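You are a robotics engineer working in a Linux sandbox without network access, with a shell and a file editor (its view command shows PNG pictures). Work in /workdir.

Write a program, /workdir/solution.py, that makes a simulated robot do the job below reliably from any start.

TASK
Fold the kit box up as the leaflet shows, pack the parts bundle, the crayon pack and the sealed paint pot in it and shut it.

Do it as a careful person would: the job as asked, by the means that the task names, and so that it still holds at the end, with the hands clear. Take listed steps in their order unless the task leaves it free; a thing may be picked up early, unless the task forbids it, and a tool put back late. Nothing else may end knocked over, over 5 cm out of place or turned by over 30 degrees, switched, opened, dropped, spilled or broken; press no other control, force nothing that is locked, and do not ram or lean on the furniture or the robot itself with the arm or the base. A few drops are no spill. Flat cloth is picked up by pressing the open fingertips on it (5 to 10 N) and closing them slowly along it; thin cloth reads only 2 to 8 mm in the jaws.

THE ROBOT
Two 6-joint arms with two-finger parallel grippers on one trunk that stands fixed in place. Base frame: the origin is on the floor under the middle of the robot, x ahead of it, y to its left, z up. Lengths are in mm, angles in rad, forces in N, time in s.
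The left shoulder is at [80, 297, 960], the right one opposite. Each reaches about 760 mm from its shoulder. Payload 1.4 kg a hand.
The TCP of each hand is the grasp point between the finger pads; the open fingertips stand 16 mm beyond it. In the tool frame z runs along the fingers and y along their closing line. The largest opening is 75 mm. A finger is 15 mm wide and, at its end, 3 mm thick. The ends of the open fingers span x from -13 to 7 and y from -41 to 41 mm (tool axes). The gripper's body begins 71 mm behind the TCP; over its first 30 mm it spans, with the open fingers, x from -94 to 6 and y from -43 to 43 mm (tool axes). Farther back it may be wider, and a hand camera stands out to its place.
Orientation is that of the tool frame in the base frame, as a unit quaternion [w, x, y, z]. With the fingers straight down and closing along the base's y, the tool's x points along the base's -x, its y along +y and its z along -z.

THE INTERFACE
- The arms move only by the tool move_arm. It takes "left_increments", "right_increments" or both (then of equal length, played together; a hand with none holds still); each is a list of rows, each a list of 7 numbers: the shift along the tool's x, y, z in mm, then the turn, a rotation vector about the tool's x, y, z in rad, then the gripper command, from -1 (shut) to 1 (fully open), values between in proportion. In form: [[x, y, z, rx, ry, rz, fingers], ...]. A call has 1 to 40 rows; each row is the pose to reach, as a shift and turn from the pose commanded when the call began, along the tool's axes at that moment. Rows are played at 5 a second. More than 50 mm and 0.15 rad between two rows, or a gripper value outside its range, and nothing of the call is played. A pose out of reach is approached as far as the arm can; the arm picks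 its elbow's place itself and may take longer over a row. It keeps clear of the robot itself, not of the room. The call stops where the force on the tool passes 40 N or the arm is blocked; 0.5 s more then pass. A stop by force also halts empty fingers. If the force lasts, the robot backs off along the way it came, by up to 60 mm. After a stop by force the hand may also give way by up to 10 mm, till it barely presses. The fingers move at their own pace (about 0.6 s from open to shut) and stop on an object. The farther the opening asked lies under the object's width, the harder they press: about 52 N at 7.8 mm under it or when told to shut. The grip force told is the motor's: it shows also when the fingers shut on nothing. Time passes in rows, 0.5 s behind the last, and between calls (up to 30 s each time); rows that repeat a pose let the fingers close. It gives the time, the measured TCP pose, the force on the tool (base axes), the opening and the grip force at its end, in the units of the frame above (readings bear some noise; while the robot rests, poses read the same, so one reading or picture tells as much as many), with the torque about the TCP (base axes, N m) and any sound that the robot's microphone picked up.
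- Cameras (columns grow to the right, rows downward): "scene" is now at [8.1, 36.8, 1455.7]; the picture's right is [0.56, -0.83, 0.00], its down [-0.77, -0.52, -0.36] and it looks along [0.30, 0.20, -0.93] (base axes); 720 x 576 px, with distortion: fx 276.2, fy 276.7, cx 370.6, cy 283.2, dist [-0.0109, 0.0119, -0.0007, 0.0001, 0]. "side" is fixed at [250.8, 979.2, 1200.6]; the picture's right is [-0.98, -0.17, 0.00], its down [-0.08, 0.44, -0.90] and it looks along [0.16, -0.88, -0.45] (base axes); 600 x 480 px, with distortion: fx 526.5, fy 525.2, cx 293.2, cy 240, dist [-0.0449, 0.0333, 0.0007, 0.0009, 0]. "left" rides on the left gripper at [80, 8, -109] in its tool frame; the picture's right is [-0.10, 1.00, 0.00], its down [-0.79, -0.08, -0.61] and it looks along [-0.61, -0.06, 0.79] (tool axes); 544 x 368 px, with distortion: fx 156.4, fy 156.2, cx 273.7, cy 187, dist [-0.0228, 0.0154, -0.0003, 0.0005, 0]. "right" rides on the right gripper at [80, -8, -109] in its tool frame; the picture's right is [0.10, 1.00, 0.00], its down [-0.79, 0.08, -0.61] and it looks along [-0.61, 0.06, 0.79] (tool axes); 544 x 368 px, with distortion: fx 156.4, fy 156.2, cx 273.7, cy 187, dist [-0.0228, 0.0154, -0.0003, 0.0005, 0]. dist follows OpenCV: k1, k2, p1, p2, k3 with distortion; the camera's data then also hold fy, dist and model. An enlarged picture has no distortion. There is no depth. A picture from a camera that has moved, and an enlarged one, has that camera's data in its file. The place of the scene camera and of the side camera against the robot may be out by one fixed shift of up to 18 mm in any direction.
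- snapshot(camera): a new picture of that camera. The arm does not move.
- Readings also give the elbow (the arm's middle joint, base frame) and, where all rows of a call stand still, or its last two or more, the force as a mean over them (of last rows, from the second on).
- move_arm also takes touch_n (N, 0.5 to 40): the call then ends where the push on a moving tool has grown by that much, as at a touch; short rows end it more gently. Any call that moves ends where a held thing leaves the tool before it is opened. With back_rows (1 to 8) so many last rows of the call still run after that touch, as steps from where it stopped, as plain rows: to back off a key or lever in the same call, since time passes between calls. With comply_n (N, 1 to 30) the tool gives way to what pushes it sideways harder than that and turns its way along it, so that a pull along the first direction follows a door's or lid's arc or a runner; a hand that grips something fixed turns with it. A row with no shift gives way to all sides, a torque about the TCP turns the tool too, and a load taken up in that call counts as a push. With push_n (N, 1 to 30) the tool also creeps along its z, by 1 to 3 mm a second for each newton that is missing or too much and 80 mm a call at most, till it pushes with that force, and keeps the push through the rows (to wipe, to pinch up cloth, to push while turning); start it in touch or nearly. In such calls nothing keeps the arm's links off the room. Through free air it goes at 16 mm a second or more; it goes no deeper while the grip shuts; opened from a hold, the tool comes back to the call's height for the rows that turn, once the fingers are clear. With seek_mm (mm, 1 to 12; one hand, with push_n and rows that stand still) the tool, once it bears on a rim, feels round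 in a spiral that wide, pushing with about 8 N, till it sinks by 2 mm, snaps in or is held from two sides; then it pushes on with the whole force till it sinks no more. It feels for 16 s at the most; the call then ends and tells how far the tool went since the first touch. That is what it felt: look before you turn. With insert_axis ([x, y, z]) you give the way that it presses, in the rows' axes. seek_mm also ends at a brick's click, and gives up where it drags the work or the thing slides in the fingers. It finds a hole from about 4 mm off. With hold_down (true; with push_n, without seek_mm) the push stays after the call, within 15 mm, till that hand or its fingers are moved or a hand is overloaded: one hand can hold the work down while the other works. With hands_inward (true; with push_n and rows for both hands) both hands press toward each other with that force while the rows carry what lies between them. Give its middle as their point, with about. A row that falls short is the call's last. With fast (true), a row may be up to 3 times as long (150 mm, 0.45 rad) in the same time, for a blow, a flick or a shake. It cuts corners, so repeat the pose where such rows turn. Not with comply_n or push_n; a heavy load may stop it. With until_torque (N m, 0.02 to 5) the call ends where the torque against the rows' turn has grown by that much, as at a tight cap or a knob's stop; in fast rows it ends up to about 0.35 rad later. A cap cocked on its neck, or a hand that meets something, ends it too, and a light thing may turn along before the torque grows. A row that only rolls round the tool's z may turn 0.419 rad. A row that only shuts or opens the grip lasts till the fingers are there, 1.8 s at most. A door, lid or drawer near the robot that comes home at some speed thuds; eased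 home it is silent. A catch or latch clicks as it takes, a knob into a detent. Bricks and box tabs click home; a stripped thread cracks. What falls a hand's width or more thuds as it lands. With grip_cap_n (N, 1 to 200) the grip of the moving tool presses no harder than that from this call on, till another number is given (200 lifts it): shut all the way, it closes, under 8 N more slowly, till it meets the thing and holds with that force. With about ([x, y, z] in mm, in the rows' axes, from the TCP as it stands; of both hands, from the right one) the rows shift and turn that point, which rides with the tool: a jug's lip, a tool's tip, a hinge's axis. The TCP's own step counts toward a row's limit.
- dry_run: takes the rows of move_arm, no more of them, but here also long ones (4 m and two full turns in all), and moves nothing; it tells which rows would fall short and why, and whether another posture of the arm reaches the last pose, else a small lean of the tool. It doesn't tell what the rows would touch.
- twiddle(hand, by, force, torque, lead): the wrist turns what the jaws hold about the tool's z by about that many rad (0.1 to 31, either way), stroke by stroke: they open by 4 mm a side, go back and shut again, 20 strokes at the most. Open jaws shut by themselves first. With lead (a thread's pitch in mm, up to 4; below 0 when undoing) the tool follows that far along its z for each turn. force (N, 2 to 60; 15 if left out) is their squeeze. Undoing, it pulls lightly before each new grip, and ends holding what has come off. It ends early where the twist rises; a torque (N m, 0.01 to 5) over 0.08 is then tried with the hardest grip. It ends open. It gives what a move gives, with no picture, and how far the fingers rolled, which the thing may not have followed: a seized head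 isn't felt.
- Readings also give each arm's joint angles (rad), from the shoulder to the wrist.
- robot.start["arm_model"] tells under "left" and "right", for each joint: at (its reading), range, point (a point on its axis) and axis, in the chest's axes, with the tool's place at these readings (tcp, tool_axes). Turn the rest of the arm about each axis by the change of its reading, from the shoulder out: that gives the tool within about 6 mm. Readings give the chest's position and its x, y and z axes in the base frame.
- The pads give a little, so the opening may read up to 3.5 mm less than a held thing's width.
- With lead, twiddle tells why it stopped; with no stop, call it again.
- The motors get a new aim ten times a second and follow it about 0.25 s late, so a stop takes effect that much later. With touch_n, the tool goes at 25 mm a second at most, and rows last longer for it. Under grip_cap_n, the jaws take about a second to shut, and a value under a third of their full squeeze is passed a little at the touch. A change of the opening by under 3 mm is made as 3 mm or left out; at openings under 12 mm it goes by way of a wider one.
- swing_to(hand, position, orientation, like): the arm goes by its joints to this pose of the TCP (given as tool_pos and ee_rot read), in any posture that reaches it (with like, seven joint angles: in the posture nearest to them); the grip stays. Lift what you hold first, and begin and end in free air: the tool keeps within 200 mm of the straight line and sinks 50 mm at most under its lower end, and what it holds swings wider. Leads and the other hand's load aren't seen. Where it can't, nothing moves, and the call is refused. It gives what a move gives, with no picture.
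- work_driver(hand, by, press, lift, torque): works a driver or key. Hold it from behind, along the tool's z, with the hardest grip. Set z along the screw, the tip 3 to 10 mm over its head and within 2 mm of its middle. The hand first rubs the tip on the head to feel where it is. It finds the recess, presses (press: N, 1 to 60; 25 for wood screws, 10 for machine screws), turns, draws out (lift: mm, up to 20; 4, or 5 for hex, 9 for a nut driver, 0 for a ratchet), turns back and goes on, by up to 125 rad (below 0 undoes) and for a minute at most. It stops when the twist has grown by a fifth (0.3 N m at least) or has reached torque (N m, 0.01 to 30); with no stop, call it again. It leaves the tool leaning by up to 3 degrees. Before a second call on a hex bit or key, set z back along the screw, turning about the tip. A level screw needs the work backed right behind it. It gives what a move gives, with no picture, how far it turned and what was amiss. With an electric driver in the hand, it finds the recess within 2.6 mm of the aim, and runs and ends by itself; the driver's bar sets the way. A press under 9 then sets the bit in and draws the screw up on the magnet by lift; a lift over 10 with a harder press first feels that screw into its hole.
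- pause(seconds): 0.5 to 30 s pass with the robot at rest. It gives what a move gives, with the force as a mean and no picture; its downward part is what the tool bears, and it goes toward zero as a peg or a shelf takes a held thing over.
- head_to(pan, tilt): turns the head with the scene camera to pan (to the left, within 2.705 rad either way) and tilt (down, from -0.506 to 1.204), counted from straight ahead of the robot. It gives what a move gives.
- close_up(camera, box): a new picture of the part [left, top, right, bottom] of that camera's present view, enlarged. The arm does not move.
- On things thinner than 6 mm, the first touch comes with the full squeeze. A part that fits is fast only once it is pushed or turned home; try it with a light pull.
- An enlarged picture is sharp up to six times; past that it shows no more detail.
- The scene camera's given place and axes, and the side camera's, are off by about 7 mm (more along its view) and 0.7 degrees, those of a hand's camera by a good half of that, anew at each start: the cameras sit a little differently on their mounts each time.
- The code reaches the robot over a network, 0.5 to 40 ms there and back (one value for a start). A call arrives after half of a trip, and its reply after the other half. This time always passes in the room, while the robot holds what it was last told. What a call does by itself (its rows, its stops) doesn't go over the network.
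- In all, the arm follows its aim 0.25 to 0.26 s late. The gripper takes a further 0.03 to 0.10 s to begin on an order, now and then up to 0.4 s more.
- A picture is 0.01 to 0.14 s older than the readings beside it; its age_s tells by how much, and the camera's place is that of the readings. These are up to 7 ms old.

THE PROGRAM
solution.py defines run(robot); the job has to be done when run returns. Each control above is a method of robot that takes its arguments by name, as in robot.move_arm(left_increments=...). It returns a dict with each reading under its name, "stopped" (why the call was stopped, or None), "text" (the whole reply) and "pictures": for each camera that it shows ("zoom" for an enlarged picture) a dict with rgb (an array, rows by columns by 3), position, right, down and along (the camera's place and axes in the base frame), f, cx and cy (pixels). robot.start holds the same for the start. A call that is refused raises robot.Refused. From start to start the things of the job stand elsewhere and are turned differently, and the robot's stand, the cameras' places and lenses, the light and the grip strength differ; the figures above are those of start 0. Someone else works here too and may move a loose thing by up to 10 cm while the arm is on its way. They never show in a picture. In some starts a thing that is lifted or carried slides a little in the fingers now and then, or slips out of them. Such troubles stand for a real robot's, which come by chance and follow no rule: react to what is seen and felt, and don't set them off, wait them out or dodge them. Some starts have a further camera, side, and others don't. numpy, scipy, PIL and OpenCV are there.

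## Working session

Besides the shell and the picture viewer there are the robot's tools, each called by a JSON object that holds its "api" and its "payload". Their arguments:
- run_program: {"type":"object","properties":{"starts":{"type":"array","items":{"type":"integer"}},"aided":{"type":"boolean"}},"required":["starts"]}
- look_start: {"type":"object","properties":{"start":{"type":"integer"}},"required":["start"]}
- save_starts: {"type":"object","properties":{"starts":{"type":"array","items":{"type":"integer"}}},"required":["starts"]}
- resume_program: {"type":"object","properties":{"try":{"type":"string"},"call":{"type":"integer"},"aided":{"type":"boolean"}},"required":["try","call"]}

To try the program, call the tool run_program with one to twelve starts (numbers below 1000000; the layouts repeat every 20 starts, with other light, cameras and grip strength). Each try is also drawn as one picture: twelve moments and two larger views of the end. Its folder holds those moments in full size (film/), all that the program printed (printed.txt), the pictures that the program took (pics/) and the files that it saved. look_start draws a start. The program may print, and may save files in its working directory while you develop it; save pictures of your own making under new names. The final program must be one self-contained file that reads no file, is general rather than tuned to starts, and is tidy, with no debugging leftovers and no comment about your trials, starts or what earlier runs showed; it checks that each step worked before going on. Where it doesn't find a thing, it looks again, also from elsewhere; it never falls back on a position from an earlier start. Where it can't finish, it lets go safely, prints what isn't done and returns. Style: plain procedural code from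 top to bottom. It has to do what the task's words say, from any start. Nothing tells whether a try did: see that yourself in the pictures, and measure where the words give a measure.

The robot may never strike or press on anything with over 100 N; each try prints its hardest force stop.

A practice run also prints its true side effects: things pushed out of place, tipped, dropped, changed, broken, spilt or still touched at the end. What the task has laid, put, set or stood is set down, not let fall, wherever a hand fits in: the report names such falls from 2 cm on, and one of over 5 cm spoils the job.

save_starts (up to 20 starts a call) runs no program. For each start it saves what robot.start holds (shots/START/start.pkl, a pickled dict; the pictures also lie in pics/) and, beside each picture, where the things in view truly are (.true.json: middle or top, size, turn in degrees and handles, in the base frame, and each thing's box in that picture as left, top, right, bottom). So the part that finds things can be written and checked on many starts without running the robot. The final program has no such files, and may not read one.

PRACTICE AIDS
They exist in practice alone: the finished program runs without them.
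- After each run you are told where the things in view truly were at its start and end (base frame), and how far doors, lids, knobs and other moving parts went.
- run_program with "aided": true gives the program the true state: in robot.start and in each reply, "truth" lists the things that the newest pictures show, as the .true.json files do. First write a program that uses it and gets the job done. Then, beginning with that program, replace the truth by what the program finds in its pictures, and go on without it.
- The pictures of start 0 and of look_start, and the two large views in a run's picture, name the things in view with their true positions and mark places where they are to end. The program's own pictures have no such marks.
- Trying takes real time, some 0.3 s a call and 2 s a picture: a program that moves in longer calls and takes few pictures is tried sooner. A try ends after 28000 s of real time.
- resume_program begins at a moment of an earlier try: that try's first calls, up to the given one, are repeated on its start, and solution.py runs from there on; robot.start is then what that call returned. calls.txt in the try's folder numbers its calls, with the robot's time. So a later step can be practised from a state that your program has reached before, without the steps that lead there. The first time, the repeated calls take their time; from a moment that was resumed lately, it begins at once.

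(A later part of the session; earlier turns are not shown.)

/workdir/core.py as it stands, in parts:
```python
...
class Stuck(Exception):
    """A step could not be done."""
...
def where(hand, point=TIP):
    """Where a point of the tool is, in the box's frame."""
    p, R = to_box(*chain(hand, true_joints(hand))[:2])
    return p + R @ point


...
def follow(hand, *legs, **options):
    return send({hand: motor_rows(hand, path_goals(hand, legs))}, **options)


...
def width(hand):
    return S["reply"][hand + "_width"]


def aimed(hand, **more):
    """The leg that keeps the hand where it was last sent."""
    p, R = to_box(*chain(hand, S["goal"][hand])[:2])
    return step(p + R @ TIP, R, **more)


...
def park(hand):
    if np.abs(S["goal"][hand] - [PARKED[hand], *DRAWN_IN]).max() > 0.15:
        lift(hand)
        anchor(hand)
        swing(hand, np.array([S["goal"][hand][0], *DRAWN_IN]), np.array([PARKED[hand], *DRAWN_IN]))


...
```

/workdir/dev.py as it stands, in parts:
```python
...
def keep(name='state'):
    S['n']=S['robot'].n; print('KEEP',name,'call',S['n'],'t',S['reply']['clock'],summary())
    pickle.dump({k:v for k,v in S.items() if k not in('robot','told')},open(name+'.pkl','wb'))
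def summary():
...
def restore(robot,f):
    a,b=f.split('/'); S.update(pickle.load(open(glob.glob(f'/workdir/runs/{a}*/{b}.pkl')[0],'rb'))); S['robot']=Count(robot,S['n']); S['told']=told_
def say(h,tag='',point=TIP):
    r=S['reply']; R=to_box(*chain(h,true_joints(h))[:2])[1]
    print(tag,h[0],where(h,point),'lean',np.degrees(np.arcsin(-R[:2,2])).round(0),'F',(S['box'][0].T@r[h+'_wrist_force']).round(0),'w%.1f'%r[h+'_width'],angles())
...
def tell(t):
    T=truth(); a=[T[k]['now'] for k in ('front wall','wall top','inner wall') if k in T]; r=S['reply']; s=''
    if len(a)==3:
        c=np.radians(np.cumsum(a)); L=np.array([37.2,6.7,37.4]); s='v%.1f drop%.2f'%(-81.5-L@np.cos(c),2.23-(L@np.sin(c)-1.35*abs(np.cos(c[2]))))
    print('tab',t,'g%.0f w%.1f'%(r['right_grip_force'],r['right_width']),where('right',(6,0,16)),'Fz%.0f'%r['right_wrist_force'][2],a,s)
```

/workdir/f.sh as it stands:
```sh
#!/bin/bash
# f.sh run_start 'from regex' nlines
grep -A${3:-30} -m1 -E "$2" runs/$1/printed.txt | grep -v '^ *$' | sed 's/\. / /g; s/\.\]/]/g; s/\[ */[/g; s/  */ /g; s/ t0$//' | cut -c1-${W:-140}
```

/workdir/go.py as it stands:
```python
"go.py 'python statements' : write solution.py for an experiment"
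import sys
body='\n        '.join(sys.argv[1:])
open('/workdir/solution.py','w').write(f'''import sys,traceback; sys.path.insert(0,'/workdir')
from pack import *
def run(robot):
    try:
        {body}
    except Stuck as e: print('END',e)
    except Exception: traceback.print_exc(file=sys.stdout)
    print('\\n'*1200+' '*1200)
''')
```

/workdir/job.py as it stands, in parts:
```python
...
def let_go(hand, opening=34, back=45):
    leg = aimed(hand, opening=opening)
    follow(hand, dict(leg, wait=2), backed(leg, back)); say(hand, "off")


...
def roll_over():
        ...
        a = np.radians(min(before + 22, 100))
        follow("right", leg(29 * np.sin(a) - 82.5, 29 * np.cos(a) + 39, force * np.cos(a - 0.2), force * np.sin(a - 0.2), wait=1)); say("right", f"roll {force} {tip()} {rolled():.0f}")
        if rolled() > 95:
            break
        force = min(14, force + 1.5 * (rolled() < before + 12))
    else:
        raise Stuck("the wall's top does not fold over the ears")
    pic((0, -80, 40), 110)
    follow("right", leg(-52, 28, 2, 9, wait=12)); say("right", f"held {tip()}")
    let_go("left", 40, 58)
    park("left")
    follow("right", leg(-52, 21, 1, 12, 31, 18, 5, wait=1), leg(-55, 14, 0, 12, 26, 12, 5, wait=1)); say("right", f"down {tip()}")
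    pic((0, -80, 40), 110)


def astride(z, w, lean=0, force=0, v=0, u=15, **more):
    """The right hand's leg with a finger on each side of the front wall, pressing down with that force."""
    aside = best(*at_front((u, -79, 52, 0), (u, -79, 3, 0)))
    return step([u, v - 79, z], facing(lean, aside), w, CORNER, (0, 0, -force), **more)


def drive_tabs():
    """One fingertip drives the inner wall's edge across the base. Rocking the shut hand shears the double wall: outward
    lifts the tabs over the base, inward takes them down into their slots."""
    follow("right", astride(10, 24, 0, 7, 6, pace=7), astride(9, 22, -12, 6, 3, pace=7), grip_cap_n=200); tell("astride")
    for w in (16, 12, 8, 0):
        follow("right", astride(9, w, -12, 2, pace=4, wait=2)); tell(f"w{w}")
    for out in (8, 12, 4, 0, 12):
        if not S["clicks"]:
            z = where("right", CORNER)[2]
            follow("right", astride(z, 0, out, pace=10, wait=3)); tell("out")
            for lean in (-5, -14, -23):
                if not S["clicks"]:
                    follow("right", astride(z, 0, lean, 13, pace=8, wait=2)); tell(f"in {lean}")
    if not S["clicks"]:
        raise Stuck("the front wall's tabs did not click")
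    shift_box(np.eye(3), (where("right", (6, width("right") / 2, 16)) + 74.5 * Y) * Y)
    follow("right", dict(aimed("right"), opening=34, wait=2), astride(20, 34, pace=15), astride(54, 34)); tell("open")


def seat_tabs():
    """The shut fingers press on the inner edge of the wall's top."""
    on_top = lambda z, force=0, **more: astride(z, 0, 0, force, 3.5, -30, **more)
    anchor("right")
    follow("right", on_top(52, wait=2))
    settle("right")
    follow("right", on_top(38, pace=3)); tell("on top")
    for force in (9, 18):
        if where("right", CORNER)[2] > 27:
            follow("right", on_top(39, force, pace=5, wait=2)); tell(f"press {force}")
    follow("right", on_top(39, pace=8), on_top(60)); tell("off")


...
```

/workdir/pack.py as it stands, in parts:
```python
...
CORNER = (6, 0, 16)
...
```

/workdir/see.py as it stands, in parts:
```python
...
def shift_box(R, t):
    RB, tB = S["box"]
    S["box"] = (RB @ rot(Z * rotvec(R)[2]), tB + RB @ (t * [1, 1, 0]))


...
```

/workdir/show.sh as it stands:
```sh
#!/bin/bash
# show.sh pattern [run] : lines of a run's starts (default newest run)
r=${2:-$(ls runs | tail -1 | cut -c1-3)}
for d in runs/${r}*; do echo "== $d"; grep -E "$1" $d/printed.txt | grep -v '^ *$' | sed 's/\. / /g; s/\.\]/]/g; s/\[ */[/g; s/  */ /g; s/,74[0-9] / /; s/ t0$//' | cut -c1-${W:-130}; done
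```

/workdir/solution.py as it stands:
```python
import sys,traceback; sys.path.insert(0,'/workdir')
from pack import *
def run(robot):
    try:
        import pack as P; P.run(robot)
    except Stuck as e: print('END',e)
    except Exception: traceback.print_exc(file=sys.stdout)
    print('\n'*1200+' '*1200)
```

View /workdir/runs/154_start106/film.png

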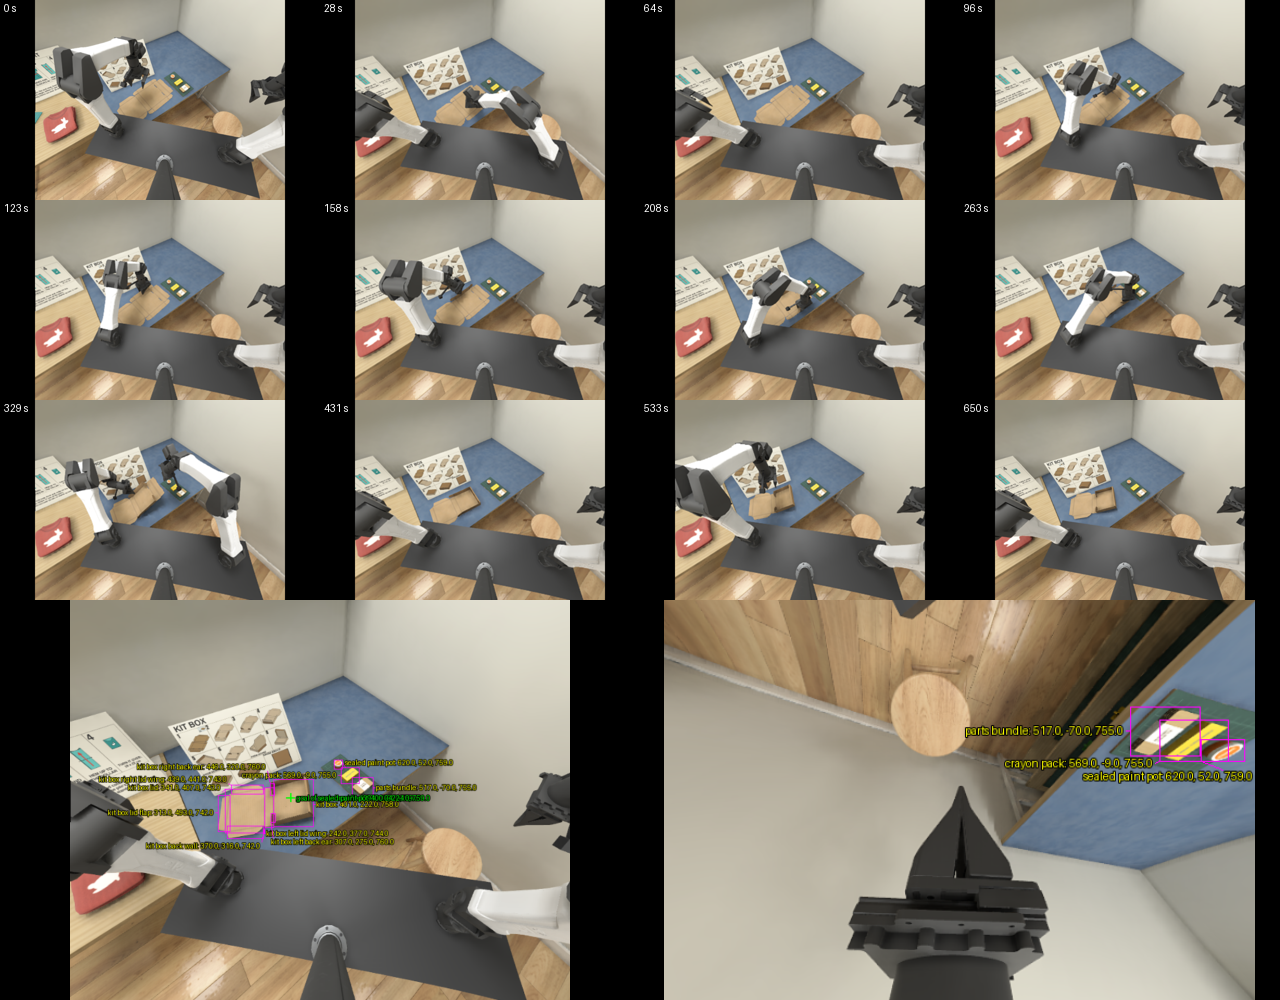

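```bash
cd /workdir && ls runs/154_start106/pics | tail -30 | grep png | tr '\n' ' '; python3 - <<'E'
import cv2
a=cv2.imread('/workdir/runs/154_start106/film/11_650s.png'); print(a.shape)
b=cv2.imread('/workdir/runs/154_start106/film/10_533s.png')
h,w=a.shape[:2]
c=lambda a: cv2.resize(a[int(.25*h):int(.68*h),int(.1*w):int(.6*w)],(560,385),interpolation=cv2.INTER_CUBIC)
cv2.imwrite('pics/m.png',cv2.hconcat([c(a),c(b)]))
E
```

```text
204_left.png 224_left.png 274_left.png 281_left.png 291_left.png 296_left.png 303_left.png 307_left.png 323_left.png 331_left.png 341_left.png 355_left.png 364_left.png 372_left.png 387_left.png (400, 640, 3)
```

View /workdir/pics/m.png

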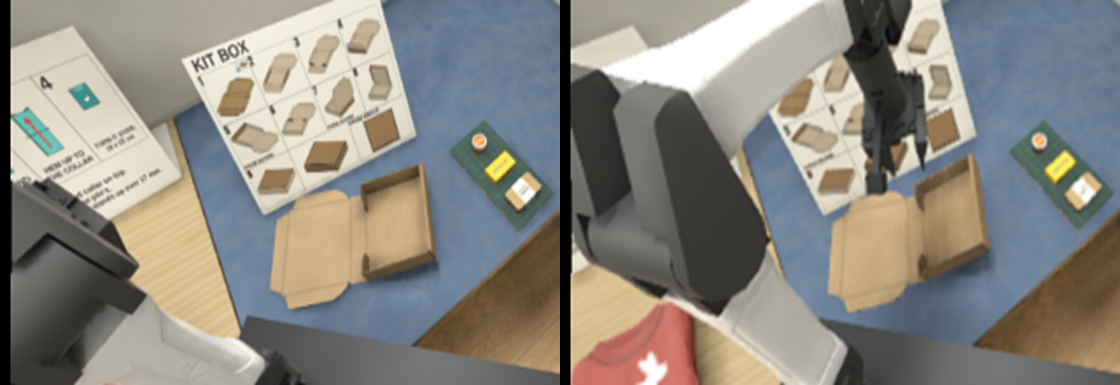

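```bash
cd /workdir && cat v.py; W=125 ./f.sh 154_start108 'KEEP ears' 75 | grep -vE '^(lower|tipped|beside)'
```

```text
"v.py run look... : overlays of all fits of a look"
from dev import *
d=glob.glob(f'runs/{sys.argv[1]}*')[0]; ims=[]
for n in sys.argv[2:]:
    L=pickle.load(open(f'{d}/look{int(n):03d}.pkl','rb'))
    print(n,[(f[3],f[1].round(0),{k:round(f[2][k]) for k in L['free']}) for f in L['fits']],{k:round(L['true'].get(k,999)) for k in L['free']})
    b=max(L['fits'],key=lambda f:f[3]); ims.append(overlay(L['cam'],b,2))
    if len(sys.argv)==3 and b is not L['fits'][0]: ims.append(overlay(L['cam'],L['fits'][0],2))
im=np.vstack(ims) if len(ims)<3 else np.vstack([np.hstack((ims+[0*ims[0]])[i:i+2]) for i in range(0,len(ims),2)])
k=min(1,900/im.shape[1],900/im.shape[0]); cv2.imwrite('pics/m.png',cv2.resize(im,None,fx=k,fy=k,interpolation=cv2.INTER_AREA))
KEEP ears call 176 t 324.8 LS=76 RS=78 LFE=84 RFE=88 LBE=-9 RBE=-18 box 405,179 39
 place [396 189 40] 0.32 -> [396 189 40] [32 108 71 142]
 look180 l [32] [-5 2] 0.1 err [-6 16] 
pinch l [95.7 54 8.7] lean [17 22] F [-0 1 2] w2.0 RS=71
upright l [98.4 48.7 10.5] lean [-1 23] F [6 -0 7] w2.0 RS=92 WT=6 IW=5 RBE=-15 box 410,180,745 38 t2
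KEEP raised call 192 t 350.4 LS=76 RS=92 LFE=86 RFE=89 FW=78 WT=6 IW=5 LBE=-9 RBE=-15 box 410,180 38
off l [92.9 76.9 63.9] lean [-1 22] F [-0 -1 -4] w39.9 RS=87 FW=46 WT=1 IW=1 box 411,180,742 38
 look198 l [53] [7 -6] -1.0 err [-4 13] 
pinch l [-94.2 51.7 11.5] lean [-8 17] F [-1 1 1] w2.0 LS=82 box 413,179,742 38
upright l [-93 50.7 10.1] lean [1 17] F [-2 4 12] w2.0 LS=91 LFE=87 box 413,178,742 38
wall up [13.8 -75.7 62.4] r [19.1 -94.9 57.2] lean [-34 -21] F [8 -2 -2] w32.7 LFE=90 RFE=90 FW=91 WT=4 box 413,179,742 38
roll 7 [15.9 -70.6 63.3] 26 r [21 -89.9 58.3] lean [-34 -20] F [7 -7 -2] w32.7 LFE=93 RFE=94 WT=12 IW=8 box 413,182,743 39 t1
roll 7.0 [16.8 -68.1 58.5] 36 r [21.5 -87.6 54 ] lean [-35 -18] F [-0 -7 6] w32.7 LFE=106 RFE=106 WT=15 IW=10 box 413,182,741
roll 8.5 [15.9 -60.7 53.1] 57 r [20.8 -80.1 48.4] lean [-34 -19] F [-12 -5 7] w32.7 WT=35
roll 8.5 [15 -55.7 44.1] 79 r [19.8 -75.3 39.3] lean [-34 -19] F [-1 -4 8] w33.0 WT=62
roll 8.5 [15.6 -56.4 35.7] 97 r [20.3 -76.1 30.9] lean [-34 -19] F [0 -1 10] w33.3 LFE=101 RFE=103 WT=84
held [15.5 -54.8 34 ] r [20.2 -74.3 29.2] lean [-34 -19] F [-7 -4 12] w33.0 RS=90 WT=88
off l [-92.1 63.2 67 ] lean [1 17] F [-1 -1 -3] w40.3 WT=90
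down [15.1 -57.6 28.6] r [20.2 -74.4 28.2] lean [-34 -11] F [-8 -3 16] w26.4 RS=92 LFE=99 RFE=99 WT=95 IW=16
KEEP rolled call 211 t 391.1 LS=92 RS=92 LFE=99 RFE=99 FW=91 WT=95 IW=16 LBE=-9 RBE=-15 box 413,182 39
tab astride g4 w21.4 [17.6 -74 24.6] Fz11 [90.9, 99.3, 40.7] v-50.7 drop-3.90
tab w16 g6 w17.2 [22.3 -78.2 27.8] Fz6 [90.6, 98.2, 54.0] v-57.4 drop-0.06
tab w12 g32 w16.2 [22.1 -78.9 26.5] Fz6 [90.8, 97.8, 54.5] v-57.4 drop-0.00
tab w8 g59 w15.2 [23 -78.4 28.3] Fz5 [90.8, 97.1, 55.3] v-57.5 drop-0.05
tab w0 g59 w15.2 [23 -78.1 28.2] Fz5 [90.9, 96.5, 56.1] v-57.6 drop-0.03
tab out g49 w10.9 [20.7 -78.5 31.6] Fz-2 [88.2, 97.3, 58.8] v-59.8 drop-0.02
tab in -5 g49 w11.2 [13.7 -74.8 26.9] Fz14 [88.2, 98.0, 57.8] v-59.6 drop-0.02
tab in -14 g54 w11.9 [14.7 -74.5 28.4] Fz16 [88.3, 98.3, 57.3] v-59.5 drop-0.00
tab in -23 g57 w12.2 [15.3 -74.9 29.9] Fz16 [88.4, 98.2, 57.2] v-59.4 drop-0.03
tab out g50 w7.3 [18 -79.9 35.6] Fz-2 [87.5, 96.6, 42.1] v-50.6 drop-6.53
tab in -5 g38 w5.0 [12.6 -75.6 33.2] Fz15 [88.8, 96.5, 39.4] v-49.0 drop-7.08
 ! stopped in row 5 (right hand): the held thing left the tool; the commanded []
tab in -14 g0 w0.0 [-11.3 -80.9 -1.7] Fz9 [36.6, 60.3, 32.6] v-86.8 drop-54.60
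tab in -23 g0 w0.0 [-10.8 -80.1 -0.7] Fz9 [35.6, 69.5, 35.9] v-80.9 drop-48.38
tab out g0 w0.0 [16.7 -80 4.7] Fz-1 [41.8, 57.2, 32.1] v-83.6 drop-56.48
tab in -5 g0 w0.0 [6.5 -78.5 -4.5] Fz15 [41.8, 57.2, 32.1] v-83.6 drop-56.48
tab in -14 g0 w0.0 [7.1 -77.3 -3.4] Fz16 [41.6, 61.3, 32.8] v-81.1 drop-54.15
tab in -23 g0 w0.0 [8 -76.9 -2.3] Fz15 [35.7, 75.1, 35.1] v-78.4 drop-45.59
tab out g0 w0.0 [14.9 -81.5 2 ] Fz-1 [41.8, 57.2, 32.1] v-83.6 drop-56.48
tab in -5 g0 w0.0 [8.4 -78.2 -3.5] Fz14 [41.8, 57.2, 32.1] v-83.6 drop-56.48
tab in -14 g0 w0.0 [9.1 -76.3 -2.8] Fz15 [44.0, 57.6, 32.1] v-81.1 drop-56.28
tab in -23 g0 w0.0 [9.5 -75.8 -2.4] Fz15 [46.0, 69.5, 34.3] v-72.1 drop-48.22
tab out g0 w0.0 [16.2 -80.4 1.4] Fz-2 [46.1, 57.3, 32.2] v-79.0 drop-56.29
tab in -5 g0 w0.0 [9.4 -76.9 -4 ] Fz13 [46.1, 57.3, 32.2] v-79.0 drop-56.29
tab in -14 g0 w0.0 [10.5 -77.3 -3.2] Fz14 [46.1, 57.3, 32.2] v-79.0 drop-56.29
tab in -23 g0 w0.0 [11.2 -75.5 -2.2] Fz15 [46.9, 68.7, 34.5] v-71.6 drop-48.45
FAIL fold_front () the front wall's tabs did not click
KEEP fail238 call 238 t 445.8 LS=85 RS=87 LFE=84 RFE=88 FW=47 WT=69 IW=34 LBE=-9 RBE=-15 box 370,225 36
 place [395 192 39] 0.32 -> [395 192 39] [32 107 82 141]
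 look246 l [8] [3 130] -2.5 err [3 76] 
pinch l [90.3 53.3 14.9] lean [18 23] F [-2 2 6] w2.0 LS=85 RS=70 LFE=84 RFE=88 FW=47 WT=57 IW=32 BW=-1 box 364,229,742 37
upright l [94.8 27.4 24.5] lean [0 29] F [4 1 11] w2.0 RS=90 box 384,220,753 36 t8
KEEP raised call 259 t 475.6 LS=85 RS=90 LFE=84 RFE=88 FW=41 WT=57 IW=32 LBE=-9 RBE=-8 LID=6 box 384,220 36
off l [93.5 74 67.5] lean [-1 22] F [3 -1 -2] w39.9 RS=87 LID=0 box 385,220,742 36
 look265 l [11] [3 15] -1.6 err [-6 -13] 
pinch l [-93.4 53.4 11.2] lean [-8 22] F [-1 3 2] w2.0 LS=82 box 381,220,742 37
upright l [-93.2 52.4 10.5] lean [1 22] F [-2 1 9] w2.0 LS=91 LFE=87 box 381,220,742 38
wall up [10 -59.8 66.7] r [15.9 -78.8 60.7] lean [-33 -24] F [8 -1 -2] w33.0 box 381,220,741 38
roll 7 [-3.1 -35.6 39.7] 89 r [2.5 -54.5 33.7] lean [-30 -23] F [0 -1 5] w33.0 FW=44 WT=77 IW=38
roll 7.0 [-1.9 -45.9 31.1] 102 r [3.2 -65.2 25.3] lean [-30 -21] F [-6 0 10] w33.3 RS=91 RFE=86 FW=30 WT=86 IW=42
held [-3.2 -42.1 30.4] r [2.1 -61.4 24.5] lean [-30 -22] F [-3 -2 14] w33.3 
off l [-92.2 76.5 64.3] lean [1 22] F [0 1 -6] w39.9 box 381,221,743 38 t1
down [-2.7 -50.1 3.5] r [2.5 -66.7 2.8] lean [-30 -11] F [-5 -1 12] w26.1 LS=85 RS=87 LFE=94 RFE=94 FW=0 WT=129 IW=55 box 383
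KEEP rolled call 276 t 514.3 LS=85 RS=87 LFE=94 RFE=94 WT=129 IW=55 LBE=-9 RBE=-8 box 383,221 38
```

```bash
cd /workdir && cat > x4.py <<'E'
from pack import *
def ratchet(lean=-8):
    follow("right", astride(10, 24, 0, 7, 6, pace=7), astride(9, 22, -12, 6, 3, pace=7), grip_cap_n=200); tell("astride")
    for k in range(4):
        follow("right", astride(9, 15, -12, 3, pace=4, wait=2)); tell("close")
        follow("right", astride(8, 26, lean, 6, 4, pace=4, wait=3)); tell("down")
        if where("right", CORNER)[2] < 13: break
    for w in (20, 16, 12, 8, 0):
        follow("right", astride(9, w, -12, 2, pace=4, wait=2)); tell(f"w{w}")
    for out in (4, 8, 0):
        if not S["clicks"]:
            z = where("right", CORNER)[2]
            follow("right", astride(z, 0, out, pace=10, wait=3)); tell("out")
            for lean in (-5, -14, -23):
                if not S["clicks"]:
                    follow("right", astride(z, 0, lean, 13, pace=8, wait=2)); tell(f"in {lean}")
E
python3 go.py "restore(robot,'154_start108/rolled')" "import x4; x4.ratchet()"
```

```text
(no output)
```

{"api": "resume_program", "payload": {"try": "154_start108", "call": 211, "aided": true}}

```text
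start 108: the program ran to its end; ended at 435 s after 24 calls; force stops 1, the hardest at 40 N; side effects: kit box front is still touched; kit box inner is still touched; picture: runs/155_start108/film.png
truly, at the start (base frame, mm): kit box middle [393.0, 165.0, 741.0], turned 44.0 degrees; parts bundle middle [636.0, -227.0, 755.0], turned -166.0 degrees; kit box inside top [392.0, 167.0, 743.0], turned 44.0 degrees; crayon pack middle [617.0, -149.0, 755.0], turned -166.0 degrees; sealed paint pot middle [598.0, -71.0, 759.0], turned -166.0 degrees; kit box left back ear middle [243.0, 160.0, 741.0], turned to 0.0 degrees (shut 90.0, open 0.0); kit box left side middle [312.0, 88.0, 741.0], turned to 0.0 degrees (shut 90.0, open 0.0); kit box left lid wing middle [182.0, 237.0, 741.0], turned to 0.0 degrees (shut 90.0, open 0.0); kit box back wall middle [324.0, 238.0, 741.0], turned to -0.0 degrees (shut 90.0, open 0.0); kit box left front ear middle [382.0, 15.0, 741.0], turned to 0.0 degrees (shut 90.0, open 0.0); kit box lid middle [258.0, 307.0, 741.0], turned to 0.0 degrees (shut 90.0, open 0.0); kit box front wall middle [462.0, 93.0, 741.0], turned to -0.0 degrees (shut 90.0, open 0.0); kit box wall top middle [477.0, 77.0, 741.0], turned to 0.0 degrees (shut 90.0, open 0.0); kit box inner wall middle [492.0, 62.0, 741.0], turned to 0.0 degrees (shut 90.0, open 0.0); kit box right back ear middle [405.0, 315.0, 741.0], turned to 0.0 degrees (shut 90.0, open 0.0); kit box right side middle [474.0, 243.0, 741.0], turned to 0.0 degrees (shut 90.0, open 0.0)
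truly, at the end (base frame, mm): kit box middle [409.0, 210.0, 741.0], turned 36.0 degrees; parts bundle middle [636.0, -227.0, 755.0], turned -166.0 degrees; kit box inside top [408.0, 212.0, 743.0], turned 36.0 degrees; crayon pack middle [617.0, -149.0, 755.0], turned -166.0 degrees; sealed paint pot middle [598.0, -71.0, 759.0], turned -166.0 degrees; kit box wall top middle [454.0, 147.0, 779.0], turned to 81.1 degrees (shut 90.0, open 0.0); kit box inner wall middle [453.0, 149.0, 761.0], turned to 99.6 degrees (shut 90.0, open 0.0); kit box front wall middle [457.0, 144.0, 760.0], turned to 90.7 degrees (shut 90.0, open 0.0); kit box right front ear middle [513.0, 188.0, 761.0], turned to 90.0 degrees (shut 90.0, open 0.0); kit box left front ear middle [396.0, 105.0, 761.0], turned to 90.0 degrees (shut 90.0, open 0.0); kit box right side middle [486.0, 265.0, 760.0], turned to 88.2 degrees (shut 90.0, open 0.0); kit box left side middle [332.0, 155.0, 760.0], turned to 88.2 degrees (shut 90.0, open 0.0); kit box back wall middle [351.0, 292.0, 741.0], turned to 0.1 degrees (shut 90.0, open 0.0); kit box right back ear middle [434.0, 349.0, 760.0], turned to -15.2 degrees (shut 90.0, open 0.0); kit box left back ear middle [272.0, 234.0, 760.0], turned to -9.2 degrees (shut 90.0, open 0.0); box leaflet middle [678.0, 289.0, 873.0], turned -64.0 degrees
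truly, parts that move: kit box left back ear turns from 90 (shut) to 0 (open) degrees: 0 at the start, -24.2 to 0.4 on the way, -9.2 at the end; kit box left side turns from 90 (shut) to 0 (open) degrees: 0 at the start, 0 to 146.3 on the way, 88.2 at the end; kit box left lid wing turns from 90 (shut) to 0 (open) degrees: 0 at the start, 0 to 0.1 on the way, 0.1 at the end; kit box back wall turns from 90 (shut) to 0 (open) degrees: -0 at the start, -0.8 to 14.4 on the way, 0.1 at the end; kit box left front ear turns from 90 (shut) to 0 (open) degrees: 0 at the start, -23.8 to 144.9 on the way, 90 at the end; kit box lid turns from 90 (shut) to 0 (open) degrees: 0 at the start, -0.2 to 12.8 on the way, -0.1 at the end; kit box front wall turns from 90 (shut) to 0 (open) degrees: -0 at the start, -0 to 91.7 on the way, 90.7 at the end; kit box wall top turns from 90 (shut) to 0 (open) degrees: 0 at the start, 0 to 99.3 on the way, 81.1 at the end
d: click, click']
tab in -23 g59 w11.6 [ 12.7 -75.2  22. ] Fz16 [90.7, 81.1, 99.6] v-75.3 drop1.50
```

```bash
cd /workdir && ./show.sh .
```

```text
== runs/155_start108
tab astride g3 w21.8 [6.2 -93.2 25 ] Fz11 [90.9, 99.3, 38.8] v-49.8 drop-4.67
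tab close g14 w16.2 [9.1 -96.2 27.1] Fz5 [90.4, 97.3, 55.7] v-57.9 drop-0.03
tab down g1 w26.4 [9 -93.1 22.5] Fz6 [87.5, 95.7, 43.7] v-50.9 drop-6.33
tab close g21 w17.8 [10.4 -89.8 23.3] Fz5 [90.2, 97.2, 56.1] v-58.0 drop-0.03
tab down g1 w25.7 [10.6 -92.9 20.7] Fz4 [88.4, 96.5, 46.4] v-52.5 drop-4.35
tab close g24 w17.8 [11.5 -90.6 22.4] Fz5 [90.7, 89.8, 66.3] v-59.6 drop-0.00
tab down g2 w26.1 [11.3 -91.8 20.5] Fz4 [87.4, 90.1, 55.7] v-54.1 drop-4.47
tab close g28 w18.5 [10.8 -91.1 20.7] Fz6 [90.8, 89.6, 66.3] v-59.5 drop-0.04
tab down g1 w24.4 [10.1 -93 18.8] Fz4 [88.1, 91.4, 58.0] v-55.9 drop-2.74
 ! stopped in row 3 (right hand): the held thing left the tool; the commanded []
tab w20 g4 w18.8 [25.2 -71.7 23.5] Fz5 [88.1, 84.5, 74.9] v-61.8 drop-0.74
tab w16 g12 w17.2 [25.5 -72.9 23.5] Fz5 [88.6, 83.4, 79.3] v-63.8 drop-0.03
tab w12 g23 w14.5 [25.8 -71.5 24.3] Fz4 [90.8, 73.4, 93.2] v-66.4 drop0.00
tab w8 g20 w9.9 [27.2 -69.7 25.8] Fz3 [90.7, 68.0, 111.9] v-75.2 drop0.01
tab w0 g57 w9.6 [27.6 -69.5 25.9] Fz5 [90.7, 68.1, 111.9] v-75.3 drop0.02
tab out g48 w7.9 [17.9 -80 29.1] Fz-2 [90.7, 57.6, 121.3] v-75.1 drop-1.08
tab in -5 g48 w8.2 [10.9 -75.5 21.6] Fz14 [90.7, 59.3, 120.0] v-75.2 drop-0.92
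tab in -14 g58 w9.6 [11.6 -74.8 21.1] Fz14 [90.7, 69.3, 110.7] v-75.2 drop0.15
tab in -23 g59 w11.6 [12.2 -75.2 21.3] Fz14 [90.7, 79.0, 101.6] v-75.3 drop1.26
tab out g47 w7.9 [16.8 -80.6 27.1] Fz0 [90.8, 57.3, 121.4] v-75.0 drop-1.10
tab in -5 g49 w8.2 [11.6 -74.5 21.9] Fz15 [90.7, 60.5, 118.8] v-75.2 drop-0.79
tab in -14 g58 w9.9 [12.1 -75.4 21.4] Fz15 [90.7, 71.5, 108.7] v-75.3 drop0.40
 SOUND ['heard: click, click']
tab in -23 g59 w11.6 [12.7 -75.2 22 ] Fz16 [90.7, 81.1, 99.6] v-75.3 drop1.50
```

```bash
cd /workdir && sed -n 208,216p runs/154_start108/calls.txt | cut -c1-200; head -3 runs/155_start108/calls.txt | cut -c1-200; grep -c . runs/154_start108/calls.txt; grep -vE "move_arm|swing_to|snapshot|close_up|head_to" runs/154_start108/calls.txt | head; sed -n 128,136p runs/154_start108/calls.txt | cut -c1-200; grep KEEP runs/154_start108/printed.txt | cut -c1-40
```

```text
208 380.4 s move_arm
209 381.2 s swing_to
210 388.1 s move_arm
211 391.1 s move_arm
212 394.1 s move_arm
213 395.8 s move_arm
214 396.9 s move_arm
215 398.2 s move_arm
216 399.4 s move_arm
1 0.8 s swing_to
2 1.5 s swing_to
3 2.2 s swing_to
369
128 228.3 s move_arm
129 231.1 s move_arm
130 232.0 s move_arm
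131 233.3 s move_arm
132 235.3 s move_arm
133 237.0 s move_arm
134 239.5 s move_arm
135 241.8 s move_arm
136 243.7 s move_arm
KEEP cal call 36 t 68.1  box 393,165 44
KEEP fail85 call 85 t 161.6 LS=7 RS=87 R
KEEP fail100 call 100 t 177.9 LS=10 RS=8
KEEP sides call 141 t 259.6 LS=85 RS=86 
KEEP ears call 176 t 324.8 LS=76 RS=78 L
KEEP raised call 192 t 350.4 LS=76 RS=92
KEEP rolled call 211 t 391.1 LS=92 RS=92
KEEP fail238 call 238 t 445.8 LS=85 RS=8
KEEP raised call 259 t 475.6 LS=85 RS=90
KEEP rolled call 276 t 514.3 LS=85 RS=87
KEEP fail301 call 301 t 566.3 LS=72 RS=7
KEEP raised call 322 t 597.1 LS=74 RS=90
KEEP rolled call 337 t 633.3 LS=85 RS=87
KEEP fail362 call 362 t 685.9 LS=85 RS=8
```

```bash
cd /workdir && python3 - <<'E'
s=open('dev.py').read()
s=s.replace("""    pickle.dump({k:v for k,v in S.items() if k not in('robot','told')},open(name+'.pkl','wb'))""",
"""    pickle.dump({k:v for k,v in S.items() if k not in('robot','told')},open(f"k{S['n']}.pkl",'wb'))""")
s=s.replace("""    a,b=f.split('/'); S.update(""","""    a,b=f.split('/'); b='k'+b if b.isdigit() else b; S.update(""")
open('dev.py','w').write(s)
s=open('job.py').read()
a=s.index('    follow("right", leg(-52, 28, 2, 9, wait=12))'); b=s.index('def astride')
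s=s[:a]+'''    follow("right", leg(-52, 28, 2, 9, wait=6), leg(-44, 28, 2, 5, 40, 18, 3, wait=4)); say("right", f"held {tip()}")
    let_go("left", 40, 58)
    park("left")


'''+s[b:]
a=s.index('def drive_tabs'); b=s.index('def seat_tabs')
s=s[:a]+'''def drive_tabs():
    """One fingertip takes the inner wall round and drives its edge across the base. Rocking the shut hand shears the
    double wall: outward lifts the tabs over the base, inward takes them down into their slots."""
    height = lambda: where("right", (6, width("right") / 2, 16))[2]
    for lean, force in ((8, 8), (0, 9), (-6, 10), (-10, 11), (-12, 12), (-12, 12)):
        drop = np.clip(42 - height(), 0, 26)
        w = 8 + np.sqrt(31 ** 2 - drop ** 2)
        follow("right", astride(max(8, 34 - drop), w, lean, force, w / 2 - 5, pace=6, wait=1), grip_cap_n=200); tell(f"round {height():.0f}")
        if height() < 16:
            break
    for w in (20, 16, 12, 8, 0):
        follow("right", astride(9, w, -12, 4, pace=4, wait=2)); tell(f"w{w}")
    for out in (8, 12, 4, 0, 12):
        if not S["clicks"]:
            z = where("right", CORNER)[2]
            if width("right") < 11.5:
                follow("right", astride(z, 14, -12, wait=1), astride(z, 14, out, pace=10)); tell("regrip")
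            follow("right", astride(z, 0, out, pace=10, wait=3)); tell("out")
            for lean in (-5, -14, -23):
                if not S["clicks"]:
                    follow("right", astride(z, 0, lean, 13, pace=8, wait=2)); tell(f"in {lean}")
    if not S["clicks"]:
        raise Stuck("the front wall's tabs did not click")
    shift_box(np.eye(3), (where("right", (6, width("right") / 2, 16)) + 74.5 * Y) * Y)
    follow("right", dict(aimed("right"), opening=34, wait=2), astride(20, 34, pace=15), astride(54, 34)); tell("open")


'''+s[b:]
open('job.py','w').write(s)
E
python3 go.py "restore(robot,'154_start108/ears')" "fold_front(); keep('front')"
```

```text
(no output)
```

{"api": "resume_program", "payload": {"try": "154_start108", "call": 176, "aided": true}}

```text
start 108: the program ran to its end; ended at 450 s after 65 calls; force stops 1, the hardest at 40 N; side effects: kit box is still touched; kit box front is still touched; kit box inner is still touched; picture: runs/156_start108/film.png
truly, at the start (base frame, mm): kit box middle [393.0, 165.0, 741.0], turned 44.0 degrees; parts bundle middle [636.0, -227.0, 755.0], turned -166.0 degrees; kit box inside top [392.0, 167.0, 743.0], turned 44.0 degrees; crayon pack middle [617.0, -149.0, 755.0], turned -166.0 degrees; sealed paint pot middle [598.0, -71.0, 759.0], turned -166.0 degrees; kit box left back ear middle [243.0, 160.0, 741.0], turned to 0.0 degrees (shut 90.0, open 0.0); kit box left side middle [312.0, 88.0, 741.0], turned to 0.0 degrees (shut 90.0, open 0.0); kit box left lid wing middle [182.0, 237.0, 741.0], turned to 0.0 degrees (shut 90.0, open 0.0); kit box back wall middle [324.0, 238.0, 741.0], turned to -0.0 degrees (shut 90.0, open 0.0); kit box left front ear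 middle [382.0, 15.0, 741.0], turned to 0.0 degrees (shut 90.0, open 0.0); kit box lid middle [258.0, 307.0, 741.0], turned to 0.0 degrees (shut 90.0, open 0.0); kit box front wall middle [462.0, 93.0, 741.0], turned to -0.0 degrees (shut 90.0, open 0.0); kit box wall top middle [477.0, 77.0, 741.0], turned to 0.0 degrees (shut 90.0, open 0.0); kit box inner wall middle [492.0, 62.0, 741.0], turned to 0.0 degrees (shut 90.0, open 0.0); kit box right back ear middle [405.0, 315.0, 741.0], turned to 0.0 degrees (shut 90.0, open 0.0); kit box right side middle [474.0, 243.0, 741.0], turned to 0.0 degrees (shut 90.0, open 0.0)
truly, at the end (base frame, mm): kit box middle [412.0, 202.0, 742.0], turned 38.0 degrees; parts bundle middle [636.0, -227.0, 755.0], turned -166.0 degrees; kit box inside top [411.0, 204.0, 743.0], turned 38.0 degrees; crayon pack middle [617.0, -149.0, 755.0], turned -166.0 degrees; sealed paint pot middle [598.0, -71.0, 759.0], turned -166.0 degrees; kit box front wall middle [462.0, 138.0, 761.0], turned to 90.8 degrees (shut 90.0, open 0.0); kit box inner wall middle [458.0, 143.0, 764.0], turned to 116.2 degrees (shut 90.0, open 0.0); kit box wall top middle [460.0, 141.0, 781.0], turned to 63.5 degrees (shut 90.0, open 0.0); kit box right front ear middle [516.0, 185.0, 761.0], turned to 89.9 degrees (shut 90.0, open 0.0); kit box left front ear middle [403.0, 97.0, 761.0], turned to 89.9 degrees (shut 90.0, open 0.0); kit box right side middle [486.0, 261.0, 761.0], turned to 88.9 degrees (shut 90.0, open 0.0); kit box left side middle [337.0, 144.0, 761.0], turned to 88.5 degrees (shut 90.0, open 0.0); kit box back wall middle [350.0, 281.0, 741.0], turned to 0.4 degrees (shut 90.0, open 0.0); kit box right back ear middle [430.0, 342.0,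 760.0], turned to -15.5 degrees (shut 90.0, open 0.0); kit box left back ear middle [273.0, 220.0, 760.0], turned to -9.2 degrees (shut 90.0, open 0.0); box leaflet middle [678.0, 289.0, 873.0], turned -64.0 degrees
truly, parts that move: kit box left back ear turns from 90 (shut) to 0 (open) degrees: 0 at the start, -24.2 to 0.4 on the way, -9.2 at the end; kit box left side turns from 90 (shut) to 0 (open) degrees: 0 at the start, 0 to 146.3 on the way, 88.5 at the end; kit box left lid wing turns from 90 (shut) to 0 (open) degrees: 0 at the start, 0 to 0.1 on the way, 0.1 at the end; kit box back wall turns from 90 (shut) to 0 (open) degrees: -0 at the start, -0.9 to 14.2 on the way, 0.4 at the end; kit box left front ear turns from 90 (shut) to 0 (open) degrees: 0 at the start, -23.8 to 144.9 on the way, 89.9 at the end; kit box lid turns from 90 (shut) to 0 (open) degrees: 0 at the start, -0.2 to 12.7 on the way, -0.1 at the end; kit box front wall turns from 90 (shut) to 0 (open) degrees: -0 at the start, -0 to 91.7 on the way, 90.8 at the end; kit box wall top turns from 90 (shut) to 0 (open) degrees: 0 at the start, -2.8 to 96.1 on the way, 63.5 at the end
0.4 -63.5   0.7] Fz17 [90.8, 63.5, 116.2] v-75.3 drop-0.46
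END the front wall's tabs did not click
```

```bash
cd /workdir && ./show.sh '^(roll|held|tab|KEEP|END|Trace|.*Error)|SOUND|  !'
```

```text
== runs/156_start108
KEEP raised call 192 t 350.2 LS=76 RS=92 LFE=86 RFE=89 FW=80 WT=6 IW=5 LBE=-9 RBE=-16 box 411,180 37
roll 7 [15.1 -72.6 63.1] 22 r [20.2 -91.7 58.2] lean [-34 -20] F [5 -7 -2] w32.3 LFE=94 RFE=95 WT=12 IW=8 box 414,182 39 t1
roll 7.0 [15.8 -68.3 58.2] 37 r [20.5 -87.7 53.7] lean [-35 -18] F [-1 -8 5] w32.7 LFE=106 RFE=107 WT=14 box 414,183 39
roll 7.0 [16 -66.6 56.9] 42 r [20.7 -86.1 52.3] lean [-34 -18] F [-1 -7 6] w32.7 WT=19 IW=11
roll 8.5 [14.6 -59.5 51 ] 63 r [19.4 -78.9 46.4] lean [-34 -19] F [1 -6 8] w32.7 WT=40
roll 8.5 [14.6 -55.4 37.8] 93 r [19.4 -75 33 ] lean [-34 -19] F [-1 -3 8] w33.0 WT=80
roll 8.5 [15.1 -57.3 35.6] 98 r [19.9 -77 30.8] lean [-34 -19] F [0 -0 11] w33.3 LFE=105 WT=84
held [15.9 -45.7 36.1] r [20.8 -68.9 32.2] lean [-34 -15] F [-2 -3 4] w39.9 RS=90 LFE=96 RFE=96 WT=88 IW=8
KEEP rolled call 211 t 390.0 LS=90 RS=89 LFE=93 RFE=93 FW=91 WT=89 IW=7 LBE=-9 RBE=-16 box 412,184 39
tab round 30 g0 w37.0 [13.2 -64.4 26.9] Fz6 [90.7, 96.1, 9.0] v-38.4 drop-22.69
 ! stopped in row 6 (right hand): the held thing left the tool; the commanded []
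tab round 2 g12 w38.6 [1.3 -69 2.1] Fz6 [84.5, 84.3, 39.3] v-45.5 drop-17.29
tab w20 g58 w28.1 [5.8 -69 9.6] Fz9 [89.8, -1.2, 132.2] v-53.5 drop-16.21
tab w16 g57 w28.1 [5.8 -69.1 9.6] Fz9 [89.8, -1.3, 132.3] v-53.5 drop-16.21
tab w12 g57 w28.1 [5.6 -67.9 9.6] Fz8 [89.9, -1.4, 132.4] v-53.5 drop-16.16
tab w8 g57 w28.1 [5.9 -67.9 9.9] Fz8 [89.9, -1.4, 132.4] v-53.5 drop-16.16
tab w0 g57 w27.7 [5.6 -68.3 8.8] Fz8 [89.9, -1.5, 132.5] v-53.5 drop-16.16
tab out g55 w27.7 [11.9 -79.1 9 ] Fz-2 [88.3, -2.0, 133.4] v-54.3 drop-16.71
tab in -5 g51 w27.1 [5.6 -76 -0.5] Fz14 [89.3, -2.5, 135.1] v-54.5 drop-15.68
tab in -14 g52 w27.1 [8.8 -68.4 3.4] Fz14 [90.5, -2.8, 135.4] v-54.1 drop-15.12
tab in -23 g55 w27.7 [12.4 -63.8 15.8] Fz20 [90.9, 0.4, 132.1] v-53.6 drop-14.99
tab out g53 w27.1 [11.6 -81.8 12.2] Fz-3 [89.3, -2.3, 135.0] v-54.5 drop-15.63
tab in -5 g55 w25.4 [-1.1 -81 -0.1] Fz12 [90.6, -2.0, 138.7] v-55.9 drop-13.26
tab in -14 g51 w22.4 [3.4 -74.5 3.3] Fz13 [90.8, 14.8, 134.1] v-60.3 drop-8.45
tab in -23 g51 w17.8 [10 -65.3 10.9] Fz15 [90.8, 35.6, 128.9] v-67.5 drop-3.84
tab out g55 w8.2 [13.1 -82.7 7.1] Fz-2 [90.8, 56.5, 122.5] v-75.2 drop-1.18
tab in -5 g57 w8.6 [6 -79 0.1] Fz13 [90.7, 58.3, 120.9] v-75.2 drop-1.02
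tab in -14 g59 w9.6 [9.1 -73.3 1.2] Fz14 [90.7, 60.7, 118.7] v-75.2 drop-0.77
tab in -23 g59 w10.6 [13.9 -60.7 8.4] Fz16 [90.8, 61.7, 117.8] v-75.2 drop-0.65
tab regrip g3 w13.9 [15 -79.4 9.1] Fz-3 [90.1, 50.5, 119.5] v-69.8 drop-2.15
tab out g55 w8.2 [15.1 -79.8 9.2] Fz-0 [90.8, 56.2, 122.7] v-75.2 drop-1.21
tab in -5 g57 w8.2 [7.4 -76.6 2.8] Fz11 [90.8, 58.2, 121.0] v-75.2 drop-1.02
tab in -14 g59 w9.6 [12.3 -68.9 1.5] Fz13 [90.7, 61.3, 118.3] v-75.3 drop-0.71
tab in -23 g59 w12.2 [16.7 -57.3 2.5] Fz14 [90.8, 64.4, 115.4] v-75.3 drop-0.36
tab out g56 w8.2 [18 -82.1 4.9] Fz1 [90.7, 57.9, 121.3] v-75.3 drop-1.06
tab in -5 g56 w8.2 [13.1 -77.1 0.6] Fz15 [90.7, 58.9, 120.4] v-75.3 drop-0.96
tab in -14 g59 w9.6 [16.4 -70.2 0.2] Fz14 [90.7, 61.9, 117.7] v-75.3 drop-0.64
tab in -23 g59 w12.2 [20.4 -63.5 0.7] Fz17 [90.8, 63.5, 116.2] v-75.3 drop-0.46
END the front wall's tabs did not click
```

```bash
cd /workdir && python3 - <<'E'
s=open('job.py').read()
s=s.replace('leg(-52, 28, 2, 9, wait=6), leg(-44, 28, 2, 5, 40, 18, 3, wait=4))','leg(-52, 28, 2, 9, wait=12))')
a=s.index('    for lean, force in ((8, 8)'); b=s.index('    if not S["clicks"]:\n        raise')
s=s[:a]+'''    for z in range(24, -9, -4):
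        follow("right", astride(z, 30, 6, 9, 9, pace=6, wait=1), grip_cap_n=200); tell(f"die {height():.0f}")
        if height() < 19:
            break
    for w, lean in ((24, -4), (20, -12), (16, -12), (12, -12), (8, -12), (0, -12)):
        follow("right", astride(15, w, lean, 3, w / 4, pace=6, wait=1)); tell(f"w{w}")
    for out in (4, 8, 0, 12, 4):
        if not S["clicks"]:
            z = where("right", CORNER)[2]
            if width("right") < 11.5:
                follow("right", astride(z, 14, -12, wait=1), astride(z, 14, out, pace=10)); tell("regrip")
            follow("right", astride(z, 0, out, pace=10, wait=3)); tell("out")
            for lean in (-5, -14, -23):
                if not S["clicks"]:
                    follow("right", astride(z, 0, lean, 13, pace=8, wait=2)); tell(f"in {lean}")
'''+s[b:]
open('job.py','w').write(s)
E
python3 go.py "restore(robot,'156_start108/192')" "roll_over(); keep('rolled'); drive_tabs(); seat_tabs(); keep('front')"
```

```text
(no output)
```

{"api": "resume_program", "payload": {"try": "156_start108", "call": 192, "aided": true}}

```text
start 108: the program ran to its end; ended at 425 s after 44 calls; force stops 0; side effects: none; picture: runs/157_start108/film.png
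truly, at the start (base frame, mm): kit box middle [393.0, 165.0, 741.0], turned 44.0 degrees; parts bundle middle [636.0, -227.0, 755.0], turned -166.0 degrees; kit box inside top [392.0, 167.0, 743.0], turned 44.0 degrees; crayon pack middle [617.0, -149.0, 755.0], turned -166.0 degrees; sealed paint pot middle [598.0, -71.0, 759.0], turned -166.0 degrees; kit box left back ear middle [243.0, 160.0, 741.0], turned to 0.0 degrees (shut 90.0, open 0.0); kit box left side middle [312.0, 88.0, 741.0], turned to 0.0 degrees (shut 90.0, open 0.0); kit box left lid wing middle [182.0, 237.0, 741.0], turned to 0.0 degrees (shut 90.0, open 0.0); kit box back wall middle [324.0, 238.0, 741.0], turned to -0.0 degrees (shut 90.0, open 0.0); kit box left front ear middle [382.0, 15.0, 741.0], turned to 0.0 degrees (shut 90.0, open 0.0); kit box lid middle [258.0, 307.0, 741.0], turned to 0.0 degrees (shut 90.0, open 0.0); kit box front wall middle [462.0, 93.0, 741.0], turned to -0.0 degrees (shut 90.0, open 0.0); kit box wall top middle [477.0, 77.0, 741.0], turned to 0.0 degrees (shut 90.0, open 0.0); kit box inner wall middle [492.0, 62.0, 741.0], turned to 0.0 degrees (shut 90.0, open 0.0); kit box right back ear middle [405.0, 315.0, 741.0], turned to 0.0 degrees (shut 90.0, open 0.0); kit box right side middle [474.0, 243.0, 741.0], turned to 0.0 degrees (shut 90.0, open 0.0)
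truly, at the end (base frame, mm): kit box middle [404.0, 183.0, 742.0], turned 39.0 degrees; parts bundle middle [636.0, -227.0, 755.0], turned -166.0 degrees; kit box inside top [403.0, 184.0, 743.0], turned 39.0 degrees; crayon pack middle [617.0, -149.0, 755.0], turned -166.0 degrees; sealed paint pot middle [598.0, -71.0, 759.0], turned -166.0 degrees; kit box wall top middle [453.0, 121.0, 779.0], turned to 78.9 degrees (shut 90.0, open 0.0); kit box inner wall middle [450.0, 124.0, 762.0], turned to 99.8 degrees (shut 90.0, open 0.0); kit box front wall middle [455.0, 119.0, 760.0], turned to 89.3 degrees (shut 90.0, open 0.0); kit box left front ear middle [396.0, 77.0, 761.0], turned to 89.4 degrees (shut 90.0, open 0.0); kit box left side middle [330.0, 124.0, 760.0], turned to 88.2 degrees (shut 90.0, open 0.0); kit box right front ear middle [509.0, 166.0, 761.0], turned to 89.4 degrees (shut 90.0, open 0.0); kit box right side middle [478.0, 242.0, 760.0], turned to 88.2 degrees (shut 90.0, open 0.0); kit box back wall middle [341.0, 261.0, 742.0], turned to -0.1 degrees (shut 90.0, open 0.0); kit box left back ear middle [265.0, 199.0, 760.0], turned to -9.2 degrees (shut 90.0, open 0.0); kit box right back ear middle [421.0, 322.0, 760.0], turned to -15.5 degrees (shut 90.0, open 0.0); kit box lid middle [282.0, 336.0, 741.0], turned to 0.0 degrees (shut 90.0, open 0.0)
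truly, parts that move: kit box left back ear turns from 90 (shut) to 0 (open) degrees: 0 at the start, -9.3 to 0 on the way, -9.2 at the end; kit box left side turns from 90 (shut) to 0 (open) degrees: 0 at the start, 0 to 92.1 on the way, 88.2 at the end; kit box left lid wing turns from 90 (shut) to 0 (open) degrees: 0 at the start, 0 to 0.1 on the way, 0.1 at the end; kit box back wall turns from 90 (shut) to 0 (open) degrees: -0 at the start, -0.9 to 14.2 on the way, -0.1 at the end; kit box left front ear turns from 90 (shut) to 0 (open) degrees: 0 at the start, 0 to 107.6 on the way, 89.4 at the end; kit box lid turns from 90 (shut) to 0 (open) degrees: 0 at the start, -0.1 to 12.7 on the way, 0 at the end; kit box front wall turns from 90 (shut) to 0 (open) degrees: -0 at the start, -0 to 91.7 on the way, 89.3 at the end; kit box wall top turns from 90 (shut) to 0 (open) degrees: 0 at the start, 0 to 99 on the way, 78.9 at the end
 front call 236 t 424.5 LS=88 RS=88 LFE=89 RFE=89 FW=89 WT=79 IW=100 LBE=-9 RBE=-16 box 404,183 39
```

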